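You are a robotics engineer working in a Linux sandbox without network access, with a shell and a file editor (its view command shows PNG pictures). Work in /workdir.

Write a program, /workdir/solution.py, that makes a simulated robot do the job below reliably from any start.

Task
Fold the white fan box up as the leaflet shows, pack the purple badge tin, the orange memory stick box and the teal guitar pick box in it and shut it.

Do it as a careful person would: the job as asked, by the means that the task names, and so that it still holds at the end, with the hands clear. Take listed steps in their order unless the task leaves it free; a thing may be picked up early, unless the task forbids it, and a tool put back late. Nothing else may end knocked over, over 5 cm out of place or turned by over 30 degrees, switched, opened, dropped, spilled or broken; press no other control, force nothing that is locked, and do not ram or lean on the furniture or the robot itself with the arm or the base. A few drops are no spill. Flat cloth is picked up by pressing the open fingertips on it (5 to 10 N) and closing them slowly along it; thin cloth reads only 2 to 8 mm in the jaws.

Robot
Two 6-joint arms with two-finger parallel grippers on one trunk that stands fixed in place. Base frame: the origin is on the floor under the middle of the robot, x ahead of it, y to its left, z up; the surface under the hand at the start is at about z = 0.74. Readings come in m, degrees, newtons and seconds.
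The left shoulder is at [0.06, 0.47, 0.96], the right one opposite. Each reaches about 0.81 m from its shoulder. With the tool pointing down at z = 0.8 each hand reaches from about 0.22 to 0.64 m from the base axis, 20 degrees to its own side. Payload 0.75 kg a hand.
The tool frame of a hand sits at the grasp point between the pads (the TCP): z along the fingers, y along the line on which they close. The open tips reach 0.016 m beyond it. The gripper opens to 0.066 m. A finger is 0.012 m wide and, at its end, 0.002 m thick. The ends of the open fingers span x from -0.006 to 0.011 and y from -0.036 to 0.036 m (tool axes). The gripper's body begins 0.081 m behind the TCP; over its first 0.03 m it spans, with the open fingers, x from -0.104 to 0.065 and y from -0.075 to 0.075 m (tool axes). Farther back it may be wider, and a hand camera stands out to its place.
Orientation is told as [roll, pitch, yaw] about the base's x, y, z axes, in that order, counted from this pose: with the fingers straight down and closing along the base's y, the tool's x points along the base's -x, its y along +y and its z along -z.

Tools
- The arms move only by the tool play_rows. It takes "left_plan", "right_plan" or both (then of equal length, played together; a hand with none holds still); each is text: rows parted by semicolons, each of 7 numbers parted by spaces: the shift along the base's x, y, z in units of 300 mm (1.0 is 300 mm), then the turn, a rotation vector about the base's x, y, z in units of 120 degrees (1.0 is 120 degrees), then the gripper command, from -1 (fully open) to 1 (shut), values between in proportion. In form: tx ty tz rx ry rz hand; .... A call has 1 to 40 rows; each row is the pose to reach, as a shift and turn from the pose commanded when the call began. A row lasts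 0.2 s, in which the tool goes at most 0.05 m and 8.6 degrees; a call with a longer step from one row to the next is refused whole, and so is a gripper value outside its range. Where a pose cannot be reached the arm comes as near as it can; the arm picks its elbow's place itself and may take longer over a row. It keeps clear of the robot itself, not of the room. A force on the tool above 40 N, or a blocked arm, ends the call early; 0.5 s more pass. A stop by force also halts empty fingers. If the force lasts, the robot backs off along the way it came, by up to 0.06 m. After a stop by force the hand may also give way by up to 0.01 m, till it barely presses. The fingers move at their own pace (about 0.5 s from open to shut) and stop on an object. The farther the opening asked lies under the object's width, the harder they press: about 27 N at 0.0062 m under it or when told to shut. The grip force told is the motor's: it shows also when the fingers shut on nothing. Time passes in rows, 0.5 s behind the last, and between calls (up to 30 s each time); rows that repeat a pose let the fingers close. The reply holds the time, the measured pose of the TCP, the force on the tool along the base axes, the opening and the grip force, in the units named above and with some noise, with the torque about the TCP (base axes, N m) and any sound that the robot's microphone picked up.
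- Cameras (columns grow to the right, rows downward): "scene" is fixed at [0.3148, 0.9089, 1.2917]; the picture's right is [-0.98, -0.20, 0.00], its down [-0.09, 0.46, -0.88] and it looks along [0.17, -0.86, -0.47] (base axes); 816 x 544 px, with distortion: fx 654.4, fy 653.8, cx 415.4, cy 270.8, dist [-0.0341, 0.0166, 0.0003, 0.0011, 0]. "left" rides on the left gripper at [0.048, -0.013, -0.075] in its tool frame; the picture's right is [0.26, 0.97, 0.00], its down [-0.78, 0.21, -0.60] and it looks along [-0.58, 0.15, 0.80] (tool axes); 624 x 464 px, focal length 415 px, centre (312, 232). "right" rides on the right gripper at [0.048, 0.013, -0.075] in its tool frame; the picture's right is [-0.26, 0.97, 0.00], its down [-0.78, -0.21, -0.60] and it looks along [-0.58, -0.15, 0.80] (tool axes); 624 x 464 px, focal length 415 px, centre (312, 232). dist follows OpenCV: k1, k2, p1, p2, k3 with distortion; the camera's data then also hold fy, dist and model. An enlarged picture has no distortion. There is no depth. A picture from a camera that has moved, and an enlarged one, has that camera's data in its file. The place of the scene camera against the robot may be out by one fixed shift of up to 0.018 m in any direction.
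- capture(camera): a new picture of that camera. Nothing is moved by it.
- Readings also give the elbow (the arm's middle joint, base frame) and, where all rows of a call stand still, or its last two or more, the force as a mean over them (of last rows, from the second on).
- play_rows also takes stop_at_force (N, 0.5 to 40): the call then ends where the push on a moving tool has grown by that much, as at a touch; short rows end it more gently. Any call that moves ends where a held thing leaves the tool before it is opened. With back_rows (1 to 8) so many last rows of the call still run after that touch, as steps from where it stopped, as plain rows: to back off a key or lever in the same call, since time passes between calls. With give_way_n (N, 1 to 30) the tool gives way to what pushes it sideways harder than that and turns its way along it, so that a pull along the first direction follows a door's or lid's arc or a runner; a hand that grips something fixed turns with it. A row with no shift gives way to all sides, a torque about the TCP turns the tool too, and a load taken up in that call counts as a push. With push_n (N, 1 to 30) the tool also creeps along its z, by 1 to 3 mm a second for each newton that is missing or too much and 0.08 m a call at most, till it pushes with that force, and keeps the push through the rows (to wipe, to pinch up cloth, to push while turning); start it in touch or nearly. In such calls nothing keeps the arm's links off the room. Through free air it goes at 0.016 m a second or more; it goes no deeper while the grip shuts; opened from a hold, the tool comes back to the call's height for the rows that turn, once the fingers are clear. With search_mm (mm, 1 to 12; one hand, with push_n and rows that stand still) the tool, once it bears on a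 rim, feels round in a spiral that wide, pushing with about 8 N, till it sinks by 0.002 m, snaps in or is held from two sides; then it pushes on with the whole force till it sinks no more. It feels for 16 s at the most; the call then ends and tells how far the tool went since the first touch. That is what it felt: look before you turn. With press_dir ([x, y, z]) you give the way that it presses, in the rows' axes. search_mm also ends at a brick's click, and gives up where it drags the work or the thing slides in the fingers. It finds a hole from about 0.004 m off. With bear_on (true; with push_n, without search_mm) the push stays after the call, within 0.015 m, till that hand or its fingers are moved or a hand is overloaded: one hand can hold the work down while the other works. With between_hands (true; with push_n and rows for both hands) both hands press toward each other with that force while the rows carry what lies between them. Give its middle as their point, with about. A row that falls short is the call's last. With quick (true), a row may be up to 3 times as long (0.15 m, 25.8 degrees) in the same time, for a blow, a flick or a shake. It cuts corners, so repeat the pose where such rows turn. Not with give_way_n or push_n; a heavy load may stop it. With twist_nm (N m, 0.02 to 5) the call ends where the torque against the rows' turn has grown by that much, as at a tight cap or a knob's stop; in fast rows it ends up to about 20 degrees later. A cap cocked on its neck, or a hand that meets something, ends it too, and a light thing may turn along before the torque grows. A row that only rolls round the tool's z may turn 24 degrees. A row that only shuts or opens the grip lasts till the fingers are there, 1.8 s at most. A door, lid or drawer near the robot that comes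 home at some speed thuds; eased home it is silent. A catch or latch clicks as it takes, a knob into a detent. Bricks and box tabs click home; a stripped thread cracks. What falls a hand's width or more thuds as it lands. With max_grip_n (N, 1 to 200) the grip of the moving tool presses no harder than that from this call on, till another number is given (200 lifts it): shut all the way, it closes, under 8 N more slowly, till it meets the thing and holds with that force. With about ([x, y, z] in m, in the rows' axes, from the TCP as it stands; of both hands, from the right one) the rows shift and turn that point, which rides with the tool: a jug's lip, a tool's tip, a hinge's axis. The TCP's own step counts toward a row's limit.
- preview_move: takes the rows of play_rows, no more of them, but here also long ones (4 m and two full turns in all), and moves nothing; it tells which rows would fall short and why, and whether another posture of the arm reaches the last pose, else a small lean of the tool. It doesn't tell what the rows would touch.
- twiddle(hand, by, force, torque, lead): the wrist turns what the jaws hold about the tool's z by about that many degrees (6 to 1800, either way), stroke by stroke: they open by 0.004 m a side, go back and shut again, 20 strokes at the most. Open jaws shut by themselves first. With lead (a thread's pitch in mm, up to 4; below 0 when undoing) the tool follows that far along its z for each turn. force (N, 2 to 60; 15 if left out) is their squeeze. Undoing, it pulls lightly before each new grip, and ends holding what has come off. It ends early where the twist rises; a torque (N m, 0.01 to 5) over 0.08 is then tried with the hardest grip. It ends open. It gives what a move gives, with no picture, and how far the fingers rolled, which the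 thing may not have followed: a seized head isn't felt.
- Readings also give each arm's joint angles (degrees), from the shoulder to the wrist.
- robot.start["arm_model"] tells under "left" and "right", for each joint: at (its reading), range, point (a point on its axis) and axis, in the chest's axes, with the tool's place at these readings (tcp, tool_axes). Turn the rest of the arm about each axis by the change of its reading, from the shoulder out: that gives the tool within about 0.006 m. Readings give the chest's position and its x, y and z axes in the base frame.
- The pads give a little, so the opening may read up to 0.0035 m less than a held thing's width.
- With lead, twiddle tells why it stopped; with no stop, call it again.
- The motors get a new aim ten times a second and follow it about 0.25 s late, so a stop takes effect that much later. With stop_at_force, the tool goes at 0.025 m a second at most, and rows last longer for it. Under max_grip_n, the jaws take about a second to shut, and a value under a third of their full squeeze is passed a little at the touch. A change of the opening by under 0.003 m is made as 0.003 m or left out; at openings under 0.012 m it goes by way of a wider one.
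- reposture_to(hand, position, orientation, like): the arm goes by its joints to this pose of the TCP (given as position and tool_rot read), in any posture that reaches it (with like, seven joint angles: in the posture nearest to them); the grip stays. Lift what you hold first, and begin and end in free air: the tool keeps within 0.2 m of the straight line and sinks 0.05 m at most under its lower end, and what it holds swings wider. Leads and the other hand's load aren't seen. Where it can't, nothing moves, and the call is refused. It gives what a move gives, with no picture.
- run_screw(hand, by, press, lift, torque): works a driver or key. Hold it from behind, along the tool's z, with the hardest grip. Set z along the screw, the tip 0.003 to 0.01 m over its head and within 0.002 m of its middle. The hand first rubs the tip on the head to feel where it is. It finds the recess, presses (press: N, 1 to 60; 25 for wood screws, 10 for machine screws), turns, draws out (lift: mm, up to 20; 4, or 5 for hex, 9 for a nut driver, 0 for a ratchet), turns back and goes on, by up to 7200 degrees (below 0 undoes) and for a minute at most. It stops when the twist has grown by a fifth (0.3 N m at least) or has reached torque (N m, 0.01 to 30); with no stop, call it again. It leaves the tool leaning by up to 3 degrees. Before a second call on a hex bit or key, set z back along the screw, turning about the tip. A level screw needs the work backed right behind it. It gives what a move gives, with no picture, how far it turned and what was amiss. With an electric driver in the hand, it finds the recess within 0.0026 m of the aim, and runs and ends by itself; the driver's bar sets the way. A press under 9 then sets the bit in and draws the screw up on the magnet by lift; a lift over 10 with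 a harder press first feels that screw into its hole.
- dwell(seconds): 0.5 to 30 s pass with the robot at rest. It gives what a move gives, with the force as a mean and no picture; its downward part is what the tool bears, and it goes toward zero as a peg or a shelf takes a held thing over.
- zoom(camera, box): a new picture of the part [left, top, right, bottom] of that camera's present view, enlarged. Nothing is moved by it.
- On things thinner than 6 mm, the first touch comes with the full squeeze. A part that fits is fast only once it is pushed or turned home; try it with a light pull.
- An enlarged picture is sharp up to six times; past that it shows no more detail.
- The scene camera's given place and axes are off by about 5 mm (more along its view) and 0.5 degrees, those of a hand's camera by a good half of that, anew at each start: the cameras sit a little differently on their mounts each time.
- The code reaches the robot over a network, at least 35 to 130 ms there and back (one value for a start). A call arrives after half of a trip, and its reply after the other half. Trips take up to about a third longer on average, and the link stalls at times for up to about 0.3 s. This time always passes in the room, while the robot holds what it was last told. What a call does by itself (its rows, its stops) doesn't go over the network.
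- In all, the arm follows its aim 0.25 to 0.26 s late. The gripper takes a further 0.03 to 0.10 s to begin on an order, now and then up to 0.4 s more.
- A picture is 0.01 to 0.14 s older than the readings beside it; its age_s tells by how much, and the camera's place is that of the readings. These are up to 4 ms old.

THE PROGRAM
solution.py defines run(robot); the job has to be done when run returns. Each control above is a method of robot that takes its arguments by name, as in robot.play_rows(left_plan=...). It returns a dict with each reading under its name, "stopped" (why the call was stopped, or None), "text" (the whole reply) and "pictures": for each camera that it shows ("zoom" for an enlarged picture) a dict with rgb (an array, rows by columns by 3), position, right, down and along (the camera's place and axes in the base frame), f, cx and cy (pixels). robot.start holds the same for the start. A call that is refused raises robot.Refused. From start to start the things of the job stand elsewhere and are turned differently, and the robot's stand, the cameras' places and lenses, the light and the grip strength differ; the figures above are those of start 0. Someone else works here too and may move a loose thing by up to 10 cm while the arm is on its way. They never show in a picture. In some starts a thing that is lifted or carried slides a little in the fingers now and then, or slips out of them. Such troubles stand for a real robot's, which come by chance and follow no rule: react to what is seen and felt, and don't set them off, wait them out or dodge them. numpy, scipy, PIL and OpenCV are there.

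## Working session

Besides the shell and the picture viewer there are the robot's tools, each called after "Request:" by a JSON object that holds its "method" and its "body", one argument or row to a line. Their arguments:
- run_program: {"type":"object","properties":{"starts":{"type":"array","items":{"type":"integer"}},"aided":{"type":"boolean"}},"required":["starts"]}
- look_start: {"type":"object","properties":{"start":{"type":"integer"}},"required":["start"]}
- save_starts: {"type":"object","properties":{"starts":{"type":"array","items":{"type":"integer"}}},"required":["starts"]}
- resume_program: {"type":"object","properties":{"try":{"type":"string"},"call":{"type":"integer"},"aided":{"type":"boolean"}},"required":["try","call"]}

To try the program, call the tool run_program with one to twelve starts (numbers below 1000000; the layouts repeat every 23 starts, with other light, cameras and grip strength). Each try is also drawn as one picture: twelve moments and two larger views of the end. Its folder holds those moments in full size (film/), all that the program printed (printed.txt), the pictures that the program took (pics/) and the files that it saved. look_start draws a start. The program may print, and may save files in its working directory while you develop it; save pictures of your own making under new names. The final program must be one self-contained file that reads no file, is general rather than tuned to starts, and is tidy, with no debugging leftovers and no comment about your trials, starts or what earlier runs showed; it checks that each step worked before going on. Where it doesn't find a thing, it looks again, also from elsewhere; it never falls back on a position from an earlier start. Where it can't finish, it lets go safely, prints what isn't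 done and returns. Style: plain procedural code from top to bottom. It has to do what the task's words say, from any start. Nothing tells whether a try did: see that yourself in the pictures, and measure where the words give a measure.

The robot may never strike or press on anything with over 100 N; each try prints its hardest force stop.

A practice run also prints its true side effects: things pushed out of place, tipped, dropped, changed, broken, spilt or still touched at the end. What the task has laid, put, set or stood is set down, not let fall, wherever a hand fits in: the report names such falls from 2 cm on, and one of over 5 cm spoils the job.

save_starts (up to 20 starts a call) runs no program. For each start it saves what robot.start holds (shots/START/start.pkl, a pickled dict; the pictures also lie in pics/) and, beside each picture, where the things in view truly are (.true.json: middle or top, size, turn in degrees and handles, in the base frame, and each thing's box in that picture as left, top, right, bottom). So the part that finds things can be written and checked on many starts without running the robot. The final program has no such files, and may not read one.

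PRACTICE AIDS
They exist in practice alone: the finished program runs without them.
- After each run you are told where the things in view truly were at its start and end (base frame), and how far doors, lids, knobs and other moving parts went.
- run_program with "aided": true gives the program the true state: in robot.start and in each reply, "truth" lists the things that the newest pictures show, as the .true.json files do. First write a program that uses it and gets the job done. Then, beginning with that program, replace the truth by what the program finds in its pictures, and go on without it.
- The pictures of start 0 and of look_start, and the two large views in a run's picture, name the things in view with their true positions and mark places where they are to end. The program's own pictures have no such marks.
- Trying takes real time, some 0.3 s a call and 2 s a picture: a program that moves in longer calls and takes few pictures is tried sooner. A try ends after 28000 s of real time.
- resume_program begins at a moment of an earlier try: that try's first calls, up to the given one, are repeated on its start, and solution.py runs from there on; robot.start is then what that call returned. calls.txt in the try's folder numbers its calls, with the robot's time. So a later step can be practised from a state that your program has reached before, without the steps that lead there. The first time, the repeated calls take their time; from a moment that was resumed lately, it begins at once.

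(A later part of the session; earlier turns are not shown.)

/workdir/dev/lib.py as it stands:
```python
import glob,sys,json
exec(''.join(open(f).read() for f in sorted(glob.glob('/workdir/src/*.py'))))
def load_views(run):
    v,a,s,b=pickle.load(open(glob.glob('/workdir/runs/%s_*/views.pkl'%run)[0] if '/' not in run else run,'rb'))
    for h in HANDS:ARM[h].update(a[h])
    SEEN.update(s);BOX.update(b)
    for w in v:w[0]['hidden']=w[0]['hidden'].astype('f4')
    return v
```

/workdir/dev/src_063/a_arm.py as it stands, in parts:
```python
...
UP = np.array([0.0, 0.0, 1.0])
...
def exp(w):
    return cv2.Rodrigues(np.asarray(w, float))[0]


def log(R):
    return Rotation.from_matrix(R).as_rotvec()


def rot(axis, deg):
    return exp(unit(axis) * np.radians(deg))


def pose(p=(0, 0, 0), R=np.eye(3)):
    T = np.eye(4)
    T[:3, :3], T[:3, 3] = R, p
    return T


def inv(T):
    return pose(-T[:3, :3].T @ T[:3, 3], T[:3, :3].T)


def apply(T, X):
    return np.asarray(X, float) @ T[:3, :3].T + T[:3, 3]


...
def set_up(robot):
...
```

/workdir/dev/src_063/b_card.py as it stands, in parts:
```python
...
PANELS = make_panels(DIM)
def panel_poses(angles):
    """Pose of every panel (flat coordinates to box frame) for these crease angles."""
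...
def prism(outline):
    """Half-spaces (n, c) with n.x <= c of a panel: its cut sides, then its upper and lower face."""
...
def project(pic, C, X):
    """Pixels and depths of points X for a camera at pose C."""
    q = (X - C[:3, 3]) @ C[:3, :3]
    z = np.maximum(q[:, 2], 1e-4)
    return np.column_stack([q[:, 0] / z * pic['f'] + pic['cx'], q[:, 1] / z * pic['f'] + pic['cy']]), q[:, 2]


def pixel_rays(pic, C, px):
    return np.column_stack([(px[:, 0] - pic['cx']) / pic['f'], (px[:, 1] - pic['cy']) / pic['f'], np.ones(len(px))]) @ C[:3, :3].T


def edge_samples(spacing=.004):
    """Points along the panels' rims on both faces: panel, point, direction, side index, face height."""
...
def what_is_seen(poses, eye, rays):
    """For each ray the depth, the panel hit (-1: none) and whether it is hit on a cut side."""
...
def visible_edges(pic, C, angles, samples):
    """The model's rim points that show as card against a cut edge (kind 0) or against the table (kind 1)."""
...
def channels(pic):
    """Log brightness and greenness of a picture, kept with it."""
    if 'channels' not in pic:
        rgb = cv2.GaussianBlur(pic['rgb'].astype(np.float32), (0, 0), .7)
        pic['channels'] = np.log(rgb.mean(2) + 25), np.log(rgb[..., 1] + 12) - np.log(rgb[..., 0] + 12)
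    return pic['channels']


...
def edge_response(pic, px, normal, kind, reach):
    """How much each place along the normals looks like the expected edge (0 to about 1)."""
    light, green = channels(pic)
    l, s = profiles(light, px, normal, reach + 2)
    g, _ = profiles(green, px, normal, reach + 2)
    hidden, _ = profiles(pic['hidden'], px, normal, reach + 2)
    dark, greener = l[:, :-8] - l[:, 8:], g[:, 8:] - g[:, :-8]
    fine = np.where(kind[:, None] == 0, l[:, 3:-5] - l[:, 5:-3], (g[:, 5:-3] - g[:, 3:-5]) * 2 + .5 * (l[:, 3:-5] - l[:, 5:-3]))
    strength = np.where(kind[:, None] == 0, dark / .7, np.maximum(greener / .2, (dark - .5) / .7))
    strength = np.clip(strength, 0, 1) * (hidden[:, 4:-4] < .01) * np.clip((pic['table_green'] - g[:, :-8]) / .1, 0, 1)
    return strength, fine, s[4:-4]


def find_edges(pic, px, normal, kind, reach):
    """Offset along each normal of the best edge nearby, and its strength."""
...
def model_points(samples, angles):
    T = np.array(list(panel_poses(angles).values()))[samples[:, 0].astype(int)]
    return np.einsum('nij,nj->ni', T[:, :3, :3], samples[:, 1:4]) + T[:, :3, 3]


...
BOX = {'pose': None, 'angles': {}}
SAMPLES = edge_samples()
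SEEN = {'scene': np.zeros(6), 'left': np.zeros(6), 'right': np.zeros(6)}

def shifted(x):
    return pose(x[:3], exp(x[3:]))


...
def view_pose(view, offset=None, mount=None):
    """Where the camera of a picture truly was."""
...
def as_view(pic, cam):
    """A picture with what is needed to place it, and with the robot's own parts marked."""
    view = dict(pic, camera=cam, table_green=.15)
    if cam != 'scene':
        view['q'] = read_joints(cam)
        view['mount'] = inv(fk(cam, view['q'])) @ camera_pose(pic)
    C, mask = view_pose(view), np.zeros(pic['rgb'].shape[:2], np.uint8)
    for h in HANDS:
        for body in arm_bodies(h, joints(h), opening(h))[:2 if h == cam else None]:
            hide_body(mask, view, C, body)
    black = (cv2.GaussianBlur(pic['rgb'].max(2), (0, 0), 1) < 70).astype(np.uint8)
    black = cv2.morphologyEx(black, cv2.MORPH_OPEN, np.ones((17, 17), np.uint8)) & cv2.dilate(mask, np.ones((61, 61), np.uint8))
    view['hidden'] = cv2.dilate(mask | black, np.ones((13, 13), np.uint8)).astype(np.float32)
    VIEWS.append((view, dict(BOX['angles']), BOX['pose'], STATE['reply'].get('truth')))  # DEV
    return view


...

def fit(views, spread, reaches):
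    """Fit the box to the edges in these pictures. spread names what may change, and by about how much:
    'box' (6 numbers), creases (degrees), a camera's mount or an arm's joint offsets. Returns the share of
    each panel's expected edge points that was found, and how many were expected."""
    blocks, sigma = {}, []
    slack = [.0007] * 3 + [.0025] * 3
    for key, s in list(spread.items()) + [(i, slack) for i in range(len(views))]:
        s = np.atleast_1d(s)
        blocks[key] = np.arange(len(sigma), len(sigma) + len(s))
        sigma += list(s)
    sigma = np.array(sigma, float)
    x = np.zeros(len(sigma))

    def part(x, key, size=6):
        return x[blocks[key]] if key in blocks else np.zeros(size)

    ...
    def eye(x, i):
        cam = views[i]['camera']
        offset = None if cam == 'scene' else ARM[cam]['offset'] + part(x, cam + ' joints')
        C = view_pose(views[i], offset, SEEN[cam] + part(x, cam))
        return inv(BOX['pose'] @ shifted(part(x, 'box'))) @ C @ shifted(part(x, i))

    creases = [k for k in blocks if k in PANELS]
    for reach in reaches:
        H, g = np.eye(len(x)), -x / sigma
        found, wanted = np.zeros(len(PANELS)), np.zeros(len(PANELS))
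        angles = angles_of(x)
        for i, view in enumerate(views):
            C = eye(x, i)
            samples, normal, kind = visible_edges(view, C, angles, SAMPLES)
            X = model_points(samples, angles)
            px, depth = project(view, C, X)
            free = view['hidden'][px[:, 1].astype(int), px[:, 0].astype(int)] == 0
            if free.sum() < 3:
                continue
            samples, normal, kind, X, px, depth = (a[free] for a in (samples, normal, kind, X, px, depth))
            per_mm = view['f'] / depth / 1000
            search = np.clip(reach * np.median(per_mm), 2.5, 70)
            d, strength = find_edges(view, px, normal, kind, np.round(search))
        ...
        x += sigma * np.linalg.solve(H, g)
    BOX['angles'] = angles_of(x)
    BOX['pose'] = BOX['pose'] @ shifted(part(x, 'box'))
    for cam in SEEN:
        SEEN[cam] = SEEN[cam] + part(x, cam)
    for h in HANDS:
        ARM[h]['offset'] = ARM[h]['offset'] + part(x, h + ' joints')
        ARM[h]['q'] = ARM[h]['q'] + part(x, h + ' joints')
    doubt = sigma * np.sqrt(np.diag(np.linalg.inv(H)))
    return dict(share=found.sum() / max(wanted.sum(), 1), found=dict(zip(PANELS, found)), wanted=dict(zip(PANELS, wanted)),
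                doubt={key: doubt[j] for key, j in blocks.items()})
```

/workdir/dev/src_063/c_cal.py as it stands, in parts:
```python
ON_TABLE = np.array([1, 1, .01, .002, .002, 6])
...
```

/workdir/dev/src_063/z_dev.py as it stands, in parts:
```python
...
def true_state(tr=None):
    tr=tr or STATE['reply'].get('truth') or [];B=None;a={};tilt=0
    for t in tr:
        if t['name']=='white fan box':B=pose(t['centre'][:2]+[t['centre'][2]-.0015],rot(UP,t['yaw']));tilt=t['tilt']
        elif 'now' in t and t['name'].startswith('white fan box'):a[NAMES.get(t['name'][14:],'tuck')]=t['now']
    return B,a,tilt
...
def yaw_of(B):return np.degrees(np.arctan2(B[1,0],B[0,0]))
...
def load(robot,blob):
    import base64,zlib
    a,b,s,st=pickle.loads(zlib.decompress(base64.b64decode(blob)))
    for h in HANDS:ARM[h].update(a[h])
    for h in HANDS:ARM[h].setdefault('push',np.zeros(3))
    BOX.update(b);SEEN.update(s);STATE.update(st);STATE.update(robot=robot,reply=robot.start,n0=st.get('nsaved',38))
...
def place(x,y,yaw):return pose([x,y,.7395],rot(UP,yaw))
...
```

View /workdir/dev/v.png

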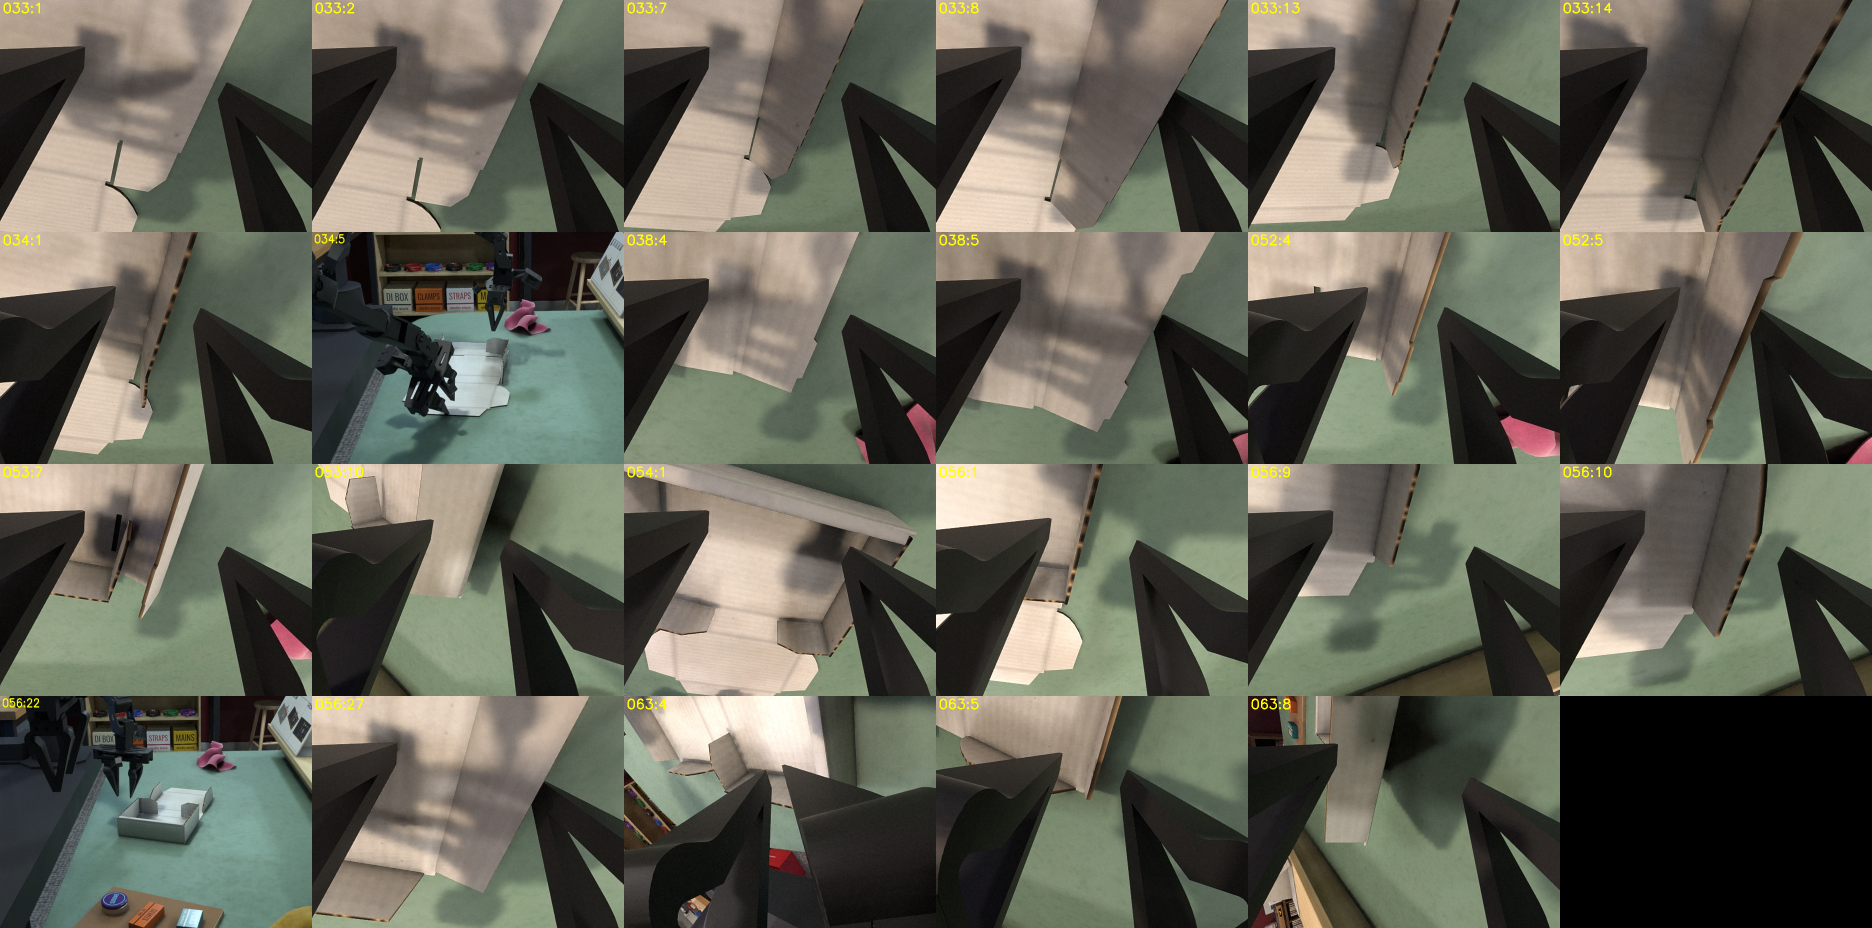

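```bash
cd /workdir && ls shots/0 shots/0/pics; cat > dev/t.py <<'E'
exec(open('dev/lib.py').read())
class R:pass
for s in range(20):
    r=R();r.start=pickle.load(open('shots/%d/start.pkl'%s,'rb'));set_up(r)
    tr=json.load(open(glob.glob('shots/%d/pics/*scene*true.json'%s)[0]));tr=tr if isinstance(tr,list) else tr.get('things',tr)
    B=true_state(tr)[0];out=''
    for cam in ('scene','left','right'):
        v=as_view(r.start['pictures'][cam],cam);C=view_pose(v)
        h,w=v['rgb'].shape[:2];px=np.mgrid[5:w:6,5:h:6].reshape(2,-1).T
        rays=pixel_rays(v,C,px);X=C[:3,3]+rays*((.74-C[2,3])/rays[:,2:]);L=apply(inv(B),X)
        ok=(v['hidden'][px[:,1],px[:,0]]==0)&(rays[:,2]<0)
        card=ok&(abs(L[:,0])<.07)&(L[:,1]>-.14)&(L[:,1]<.24)
        tab=ok&((abs(L[:,0])>.16)|(L[:,1]<-.19)|(L[:,1]>.3))&(X[:,0]>.3)&(X[:,0]<.7)&(X[:,1]>-.05)&(X[:,1]<.55)
        I=np.log(cv2.blur(v['rgb'],(3,3))[px[:,1],px[:,0]]+12.)
        for m in (card,tab):
            out+=' %4.0f%4.0f%4.0f'%(np.exp(np.median(I[m,1]))-12,100*np.median(I[m,1]-I[m,0]),100*np.median(I[m,2]-I[m,1])) if m.sum()>30 else ' '*13
        out+=' |'
    print('%2d'%s,out,np.array(r.start['pictures']['scene']['position']))
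E
python3 dev/t.py
```

```text
shots/0:
pics
start.pkl

shots/0/pics:
000_left.json
000_left.png
000_left.true.json
000_right.json
000_right.png
000_right.true.json
000_scene.json
000_scene.png
000_scene.true.json
 0   165  -8  -3  111  12 -14 |  178 -10  -9  100   8 -16 |                96   8 -15 | [0.31 0.91 1.29]
 1   254   0  -2  188   9 -15 |  204  -5  -6  130  11 -13 |               132  13 -10 | [-0.1   1.1   1.42]
 2   253  -1  -3  197   9 -12 |  201  -7  -5  144   9 -15 |               154   9 -13 | [ 0.29 -0.87  1.05]
 3   207  -6  -7  151   7 -18 |  162  -7  -7  120  10 -14 |               137   7 -22 | [ 0.22 -0.71  1.09]
 4   245  -3  -4  165   9 -13 |  241  -4  -8  166  13 -13 |               159  15 -13 | [ 0.37 -0.84  1.26]
 5   206 -12 -10  143   5 -23 |  179  -9  -8  144   9 -19 |               131   8 -19 | [0.17 0.92 1.09]
 6   211  -5  -5  147  12 -15 |  252  -0  -2  194  12 -13 |                           | [0.09 0.93 1.1 ]
 7   232  -9  -9  164   2 -17 |  197  -9  -6  137  10 -18 |  209  -4  -4  159  13 -15 | [ 0.47 -0.89  1.16]
 8   231  -6  -7  163  11 -17 |  189 -11 -10  125   8 -21 |  160  -4  -2  133  10 -20 | [0.1  0.91 1.14]
 9   212  -6  -5  141   9 -14 |  153  -7  -7  108  12 -18 |                81 -22 -26 | [ 0.41 -0.78  1.3 ]
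10   167  -6  -9  113   4 -23 |  153 -12 -12  128   2 -21 |  227  -4  -9  144   4 -24 | [ 0.26 -0.73  1.18]
11   193  -7  -6  141   6 -17 |  222  -7  -5  143  10 -14 |               119   4 -22 | [ 0.16 -0.72  1.29]
12   233  -5  -6  153  12 -20 |  164  -6  -6  124  13 -19 |               135   8 -22 | [0.2  1.13 1.19]
13   242  -0  -4  181  16 -15 |  146  -6  -5  136  11 -17 |               109 -26 -30 | [0.08 0.84 1.05]
14   182  -5  -5  139  11 -14 |  171  -6  -6  135  12 -20 |  161  -5  -2  140   9 -15 | [ 1.3  -1.26  1.54]
15   216 -15 -11  153  -2 -22 |  207  -7  -7  143  10 -12 |               144   9 -17 | [-0.03  0.86  1.21]
16   237  -3  -2  173  14 -12 |  217  -5  -5  148  13 -13 |               128  13 -12 | [0.08 0.88 1.3 ]
17   223  -2  -5  153  17 -15 |  173  -5  -8  136  14 -14 |  162  -3  -3              | [0.29 0.96 1.13]
18   199  -6  -5  143  13 -19 |  149 -10  -7  117   8 -16 |               130  17 -16 | [0.22 1.3  1.35]
19   190   8   3  154  23  -6 |  146  -7  -4  138  10 -17 |                           | [ 0.44 -0.96  1.24]
```

```bash
cd /workdir && python3 - <<'E'
s=open('src/b_card.py').read()
s=s.replace("""        pic['channels'] = np.log(rgb.mean(2) + 25), np.log(rgb[..., 1] + 12) - np.log(rgb[..., 0] + 12)""",
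"""        pic['channels'] = np.log(rgb.mean(2) + 25), np.log(rgb + 12) @ np.float32([-.5, 1, -.5])""")
s=s.replace("(g[:, 5:-3] - g[:, 3:-5]) * 2 +","(g[:, 5:-3] - g[:, 3:-5]) * 2.5 +").replace("np.maximum(greener / .2,","np.maximum(greener / .13,").replace("np.clip((pic['table_green'] - g[:, :-8]) / .1, 0, 1)","np.clip((.125 - g[:, :-8]) / .06, 0, 1)")
s=s.replace("view = dict(pic, camera=cam, table_green=.15)","view = dict(pic, camera=cam)")
s=s.replace("def fit(views, spread, reaches):","def fit(views, spread, reaches, leave_out=()):")
s=s.replace("""    slack = [.0007] * 3 + [.0025] * 3
    for key, s in list(spread.items()) + [(i, slack) for i in range(len(views))]:""","""    for key, s in list(spread.items()) + [(i, SLACK * view.get('slack', 1)) for i, view in enumerate(views)]:""")
s=s.replace("SAMPLES = edge_samples()","SAMPLES = edge_samples()\nSLACK = np.array([.0007] * 3 + [.0025] * 3)  # how far a single picture's camera may be from where it is reckoned")
s=s.replace("visible_edges(view, C, angles, SAMPLES)\n","visible_edges(view, C, angles, SAMPLES[~borne_by(leave_out)])\n")
s=s.replace("def fit(views,",'''def borne_by(creases):
    """Which of the rim points move with these creases."""
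    moving = set(creases)
    for name, (parent, *_) in PANELS.items():
        if parent in moving:
            moving.add(name)
    return np.array([name in moving for name in PANELS])[SAMPLES[:, 0].astype(int)]


def fit(views,''')
s+='''

def agreement(views, angles, samples):
    """How well the pictures bear out the edges of these rim points: each one found counts for, each one missed against."""
    total = 0.0
    for view in views:
        C = inv(BOX['pose']) @ view_pose(view) @ view.get('trim', np.eye(4))
        seen, normal, kind = visible_edges(view, C, angles, samples)
        px, depth = project(view, C, model_points(seen, angles))
        free = view['hidden'][px[:, 1].astype(int), px[:, 0].astype(int)] == 0
        if free.any():
            reach = np.round(max(.002 * view['f'] / np.median(depth), 2.5))
            d, strength = find_edges(view, px[free], normal[free], kind[free], reach)
            total += (np.minimum(strength / .6, 1) * (1 - .5 * (d / reach) ** 2) - .25).sum()
    return total


def sweep(views, name, low, high):
    """Set a crease to the angle between low and high that fits the pictures best."""
    angles = np.arange(low, high + 1, 2.5)
    scores = [agreement(views, {**BOX['angles'], name: a}, SAMPLES[borne_by([name])]) for a in angles]
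    BOX['angles'][name] = angles[np.argmax(scores)]
    return max(scores)


def search(view, reach, turn):
    """Move the model, by up to this far and this many degrees, to where it best covers white card with green table around."""
    rgb = np.log(cv2.blur(view['rgb'].astype(np.float32), (5, 5)) + 12)
    green = np.clip((rgb @ np.float32([-.5, 1, -.5]) - .05) / .04, 0, 1)
    card = (1 - green) * (rgb[..., 0] - rgb[..., 2] < .36) * (rgb[..., 1] > np.log(75)) * (rgb[..., 1] > rgb[..., 0] - .25)
    looks = np.pad(np.where(view['hidden'] > 0, .5, [card, green]), ((0, 0), (1, 1), (1, 1)), constant_values=.25)
    C = inv(BOX['pose']) @ view_pose(view)
    grid = np.mgrid[-.2:.2:.012, -.22:.34:.012, :1].reshape(3, -1).T
    poses = panel_poses(BOX['angles'])
    inside = np.vstack([apply(poses[name], grid[(grid @ prism(p[3])[0][:-2].T < prism(p[3])[1][:-2]).all(1)]) for name, p in PANELS.items()])
    covered = what_is_seen(poses, C[:3, 3], grid - C[:3, 3])[1] >= 0
    around = grid[~covered & (np.linalg.norm(grid[:, None] - grid[covered][None], axis=2).min(1) < .03)]
    points, which = np.vstack([inside[::2], around]), np.r_[np.zeros(len(inside[::2]), int), np.ones(len(around), int)]
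    shifts = np.mgrid[-reach:reach:.01, -reach:reach:.01, :1].reshape(3, -1).T
    best = -1, None
    for yaw in np.arange(-turn, turn + 1, 4):
        px = project(view, C, (shifts[:, None] + points @ rot(UP, yaw).T).reshape(-1, 3))[0]
        px = np.clip(px + 1.5, 0, np.array(looks.shape[:0:-1]) - 1).astype(int).reshape(len(shifts), -1, 2)
        score = looks[which, px[..., 1], px[..., 0]].mean(1)
        if score.max() > best[0]:
            best = score.max(), pose(shifts[score.argmax()], rot(UP, yaw))
    BOX['pose'] = BOX['pose'] @ best[1]
    return best[0]
'''
s=s.replace("""    doubt = sigma""","""    for i, view in enumerate(views):
        view['trim'] = shifted(part(x, i))
    doubt = sigma""")
open('src/b_card.py','w').write(s)
E
cat > dev/t.py <<'E'
exec(open('dev/lib.py').read())
import time
class R:pass
for s in range(20):
    r=R();r.start=pickle.load(open('shots/%d/start.pkl'%s,'rb'));set_up(r)
    tr=json.load(open(glob.glob('shots/%d/pics/*scene*true.json'%s)[0]));tr=tr if isinstance(tr,list) else tr.get('things',tr)
    B=true_state(tr)[0];out=''
    p=r.start['pictures']['scene'];K=np.array([[p['f'],0,p['cx']],[0,p['fy'],p['cy']],[0,0,1]]);K2=K.copy();K2[1,1]=p['f']
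    p=dict(p,rgb=cv2.undistort(p['rgb'],K,np.array(p['dist']),None,K2))
    v=as_view(p,'scene');BOX.update(pose=place(.42,.2,0),angles={k:0. for k in PANELS});t=time.time()
    sc=search(v,.24,180);t=time.time()-t;e=inv(B)@BOX['pose'];o='%2d %.2f %.1fs %s %.0f'%(s,sc,t,(e[:2,3]*1000).round(),yaw_of(e))
    f=fit([v],{'box':ON_TABLE*.006},(14,10,6,4,2,1.5));e=inv(B)@BOX['pose'];print(o,'| %.2f'%f['share'],(e[:2,3]*1000).round(),yaw_of(e).round(1))
E
python3 dev/t.py
```

```text
 0 0.87 7.6s [32. 13.] 3 | 0.80 [5. 2.] 0.2
 1 0.87 7.2s [29. 17.] -1 | 0.47 [21. 10.] -0.7
 2 0.93 7.7s [-2. 27.] 1 | 0.89 [-4. 19.] 0.2
 3 0.86 8.1s [-30.   8.] -1 | 0.75 [-22.   3.] -0.2
 4 0.90 7.9s [-16.  14.] -1 | 0.93 [-15.  13.] -0.7
 5 0.93 8.2s [-0. 17.] 0 | 0.80 [-5.  6.] 0.9
 6 0.88 7.5s [ 29. -21.] -1 | 0.78 [ 18. -16.] 0.6
 7 0.88 7.5s [-1.  4.] 0 | 0.77 [-3. -4.] 0.5
 8 0.88 8.0s [ 28. -27.] -0 | 0.90 [ 3. -1.] 0.2
 9 0.90 7.4s [ 8. 25.] 0 | 0.87 [4. 5.] 0.0
10 0.95 8.1s [-1.  4.] -1 | 0.92 [-1.  7.] -0.9
11 0.83 7.6s [-46. 128.] 176 | 0.27 [-41. 128.] 178.8
12 0.93 7.9s [ 16. -30.] 1 | 0.79 [ -1. -10.] 0.4
13 0.89 7.2s [41. 28.] 1 | 0.50 [32. 19.] 0.2
14 0.83 6.8s [3. 0.] -3 | 0.82 [ 6. -5.] -0.3
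15 0.89 7.6s [ 26. -12.] 1 | 0.95 [13. -1.] 0.2
16 0.95 7.6s [9. 9.] 3 | 0.86 [3. 7.] 0.6
17 0.98 7.3s [ 0. -1.] 1 | 0.84 [-3.  4.] 0.2
18 0.96 7.9s [16. 11.] -0 | 0.92 [6. 6.] -0.6
19 0.87 6.3s [-37.   2.] -0 | 0.66 [-28.  -0.] -0.5
```

```bash
cd /workdir && cat > dev/t2.py <<'E'
exec(open('dev/lib.py').read())
class R:pass
ims=[]
for s in (8,11,13):
    r=R();r.start=pickle.load(open('shots/%d/start.pkl'%s,'rb'));set_up(r)
    v=view=as_view(r.start['pictures']['scene'],'scene')
    rgb = np.log(cv2.blur(view['rgb'].astype(np.float32), (5, 5)) + 12)
    green = np.clip((rgb @ np.float32([-.5, 1, -.5]) - .05) / .04, 0, 1)
    card = (1 - green) * (rgb[..., 0] - rgb[..., 2] < .36) * (rgb[..., 1] > np.log(75)) * (rgb[..., 1] > rgb[..., 0] - .25)
    ims.append(cv2.resize(np.vstack([v['rgb'][...,::-1],(np.dstack([v['hidden'],green,card])*255).astype('u1')]),None,fx=.7,fy=.7))
cv2.imwrite('dev/v.png',np.hstack(ims))
E
python3 dev/t2.py
```

```text
(no output)
```

View /workdir/dev/v.png

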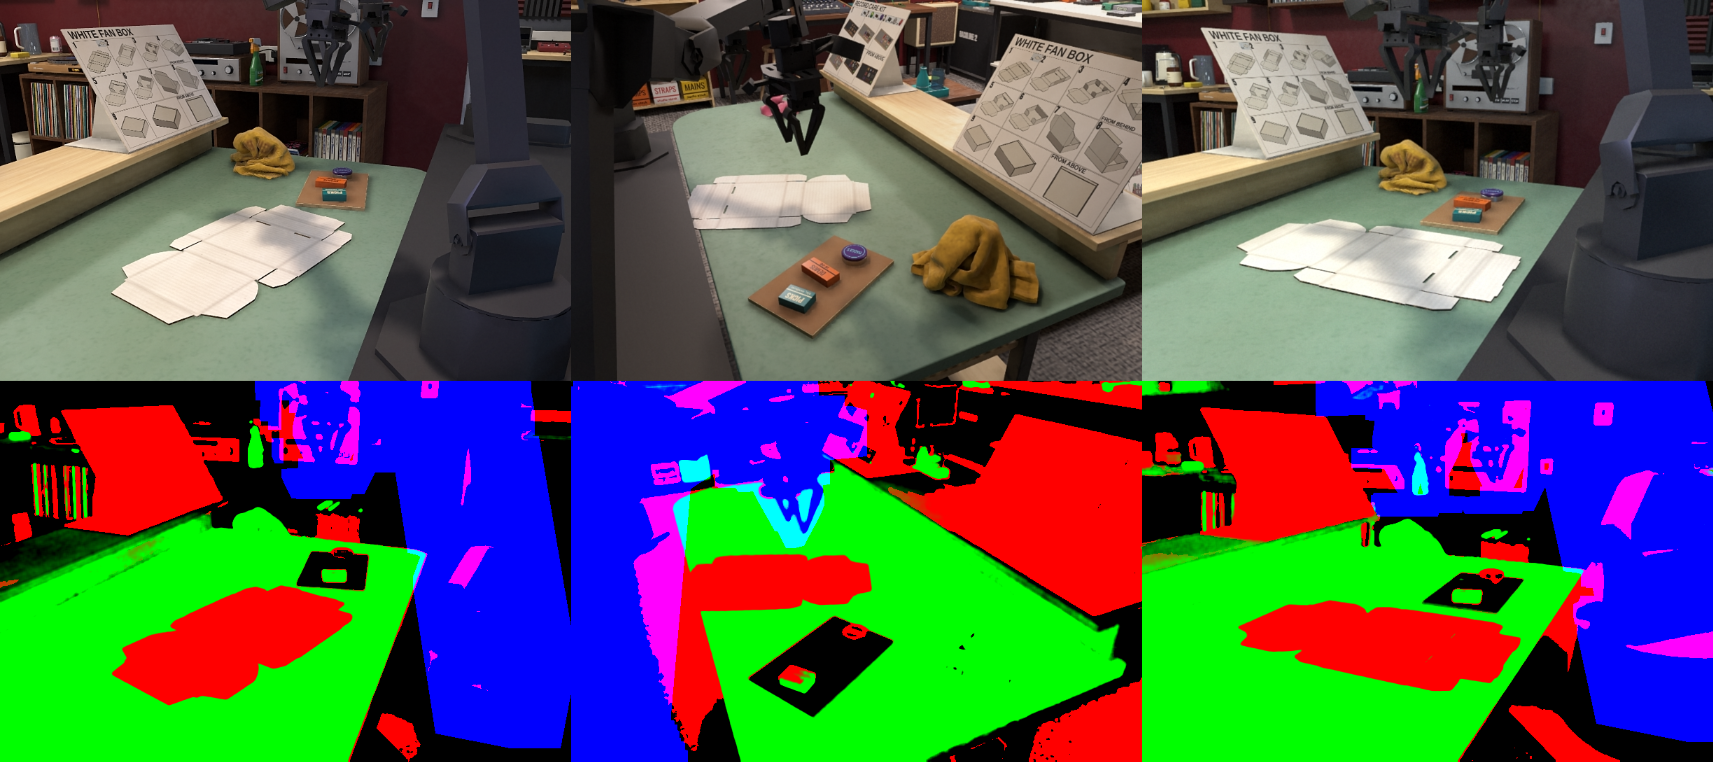

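```bash
cd /workdir && cat > dev/t2.py <<'E'
exec(open('dev/lib.py').read().replace("''.join(open(f).read() for f in sorted(glob.glob('/workdir/src/*.py')))","''.join(open(f).read() for f in sorted(glob.glob('/workdir/src/*.py'))).replace('    best = -1, None','    best = -1, None;globals().update(PTS=points,WH=which)')"))
class R:pass
r=R();r.start=pickle.load(open('shots/8/start.pkl','rb'));set_up(r)
v=as_view(r.start['pictures']['scene'],'scene');BOX.update(pose=place(.42,.2,0),angles={k:0. for k in PANELS})
print(search(v,.24,180),len(PTS),WH.sum());im=v['rgb'][...,::-1].copy()
for p,w in zip(project(v,view_pose(v),apply(BOX['pose'],PTS))[0],WH):cv2.circle(im,tuple(p.astype(int)),1,(0,255,0) if w else (0,0,255),-1)
cv2.imwrite('dev/v.png',im)
E
python3 dev/t2.py
```

```text
0.8862256 596 242
```

View /workdir/dev/v.png

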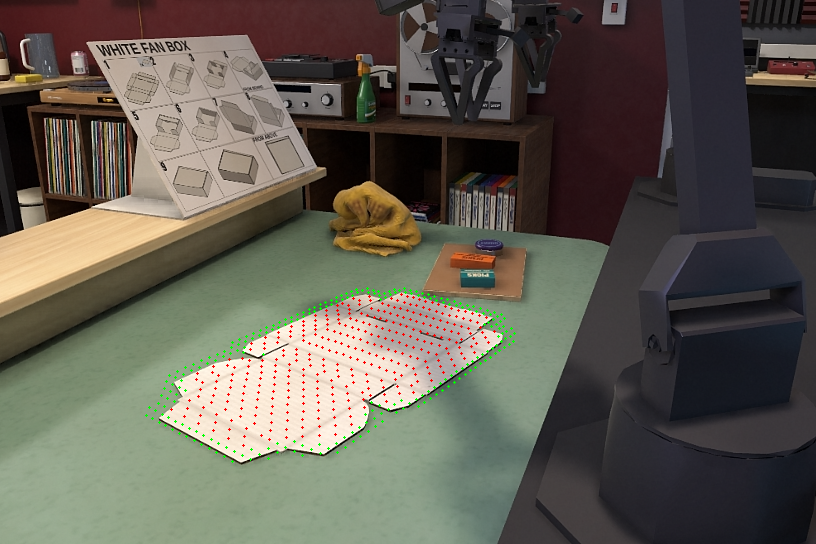

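```bash
cd /workdir && cat >> dev/t2.py <<'E'
view=v;rgb = np.log(cv2.blur(view['rgb'].astype(np.float32), (5, 5)) + 12)
green = np.clip((rgb @ np.float32([-.5, 1, -.5]) - .05) / .04, 0, 1)
card = (1 - green) * (rgb[..., 0] - rgb[..., 2] < .36) * (rgb[..., 1] > np.log(75)) * (rgb[..., 1] > rgb[..., 0] - .25)
B0=BOX['pose'];print(B0[:3,3],yaw_of(B0))
for d in ((0,0),(-.01,0),(-.02,0),(-.01,.01),(-.02,.02),(-.03,.03)):
    px=project(v,view_pose(v),apply(B0@pose([*d,0]),PTS))[0].round().astype(int)
    print(d,card[px[WH==0,1],px[WH==0,0]].mean(),green[px[WH==1,1],px[WH==1,0]].mean(),v['hidden'][px[:,1],px[:,0]].mean())
E
python3 dev/t2.py
```

```text
0.8862256 596 242
[0.46 0.11 0.74] -16.0
(0, 0) 0.99658835 0.7247859 0.0
(-0.01, 0) 0.99453944 0.72453964 0.0
(-0.02, 0) 0.96208483 0.6055309 0.0
(-0.01, 0.01) 0.99975985 0.7397088 0.0
(-0.02, 0.02) 0.95753807 0.59325254 0.0
(-0.03, 0.03) 0.8841808 0.56600094 0.0
```

```bash
cd /workdir && python3 - <<'E'
s=open('src/b_card.py').read()
i=s.index("    rgb = np.log(cv2.blur(view['rgb']");j=s.index("    looks = np.pad")
s=s[:i]+'''    rgb = cv2.blur(np.log(view['rgb'].astype(np.float32) + 12), (3, 3))
    green = np.clip((rgb @ np.float32([-.5, 1, -.5]) - .04) / .04, 0, 1)
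    grey = (1 - green) * (np.ptp(rgb, axis=2) < .36) * (rgb[..., 1] > np.log(70))
    card = grey * np.where(rgb[..., 1] > np.median(rgb[..., 1][green > .5]) - .1, 1, .6)
'''+s[j:]
s=s.replace("np.where(view['hidden'] > 0, .5, [card, green])","np.where(view['hidden'] > 0, .7, [card, .7 * (1 - card) + .3 * green])")
s=s.replace("""    shifts = np.mgrid[-reach:reach:.01, -reach:reach:.01, :1].reshape(3, -1).T
""","""    steps = np.arange(-reach, reach, .01)
    shifts = np.array([(x, y, 0) for x in steps for y in steps])
""").replace("""        score = looks[which, px[..., 1], px[..., 0]].mean(1)
""","""        score = cv2.GaussianBlur(looks[which, px[..., 1], px[..., 0]].mean(1).reshape(len(steps), -1), (0, 0), .8)
""")
s=s.replace("np.vstack([inside[::2], around]), np.r_[np.zeros(len(inside[::2]), int), np.ones(len(around), int)]","np.vstack([inside[::3], around]), np.r_[np.zeros(len(inside[::3]), int), np.ones(len(around), int)]")
open('src/b_card.py','w').write(s)
E
sed -i "s/{'box':ON_TABLE\*.006},(14,10,6,4,2,1.5)/{'box':ON_TABLE*.01,'scene':[.01]*3+[.008]*3},(20,14,10,6,4,2,1.5)/; s/v=as_view(p,'scene');/SEEN['scene']=np.zeros(6);v=as_view(p,'scene');/" dev/t.py; python3 dev/t.py
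```

```text
 0 0.84 5.9s [30.  3.] -1 | 0.86 [16.  1.] 0.4
 1 0.83 5.6s [37.  5.] -1 | 0.91 [15. -3.] -0.4
 2 0.91 5.0s [-2. 27.] 1 | 0.89 [-3. 21.] 0.2
 3 0.85 5.6s [-30.   8.] -1 | 0.79 [-18.   6.] -0.1
 4 0.88 5.7s [-16.  14.] -1 | 0.93 [-15.  13.] -0.8
 5 0.89 5.8s [3. 7.] 0 | 0.80 [-2.  6.] 0.5
 6 0.84 5.3s [ 29. -21.] -1 | 0.95 [ 16. -16.] 0.3
 7 0.88 5.1s [-1.  4.] 0 | 0.74 [-3. -5.] 0.5
 8 0.85 5.8s [ 25. -18.] -0 | 0.90 [13. -8.] 0.3
 9 0.88 5.5s [ 8. 25.] 0 | 0.86 [ 6. 13.] -0.0
10 0.92 6.0s [-1.  4.] -1 | 0.92 [-1.  5.] -0.9
11 0.81 6.3s [-38.   2.] 0 | 0.80 [-16.   5.] -0.5
12 0.87 6.2s [ 16. -30.] 1 | 0.89 [  6. -17.] 0.3
13 0.84 6.1s [42. 38.] -3 | 0.80 [24. 24.] 0.5
14 0.82 5.5s [13. -3.] 1 | 0.82 [13. -4.] 0.0
15 0.85 6.2s [ 36. -11.] 1 | 0.96 [25. -5.] 0.3
16 0.90 5.3s [9. 9.] 3 | 0.86 [6. 8.] 0.7
17 0.92 4.8s [ 0. -1.] 1 | 0.86 [-1.  2.] 0.4
18 0.91 5.7s [16. 11.] -0 | 0.94 [11.  7.] -0.2
19 0.84 5.4s [-39.  -8.] -0 | 0.80 [-20.  -9.] -0.7
```

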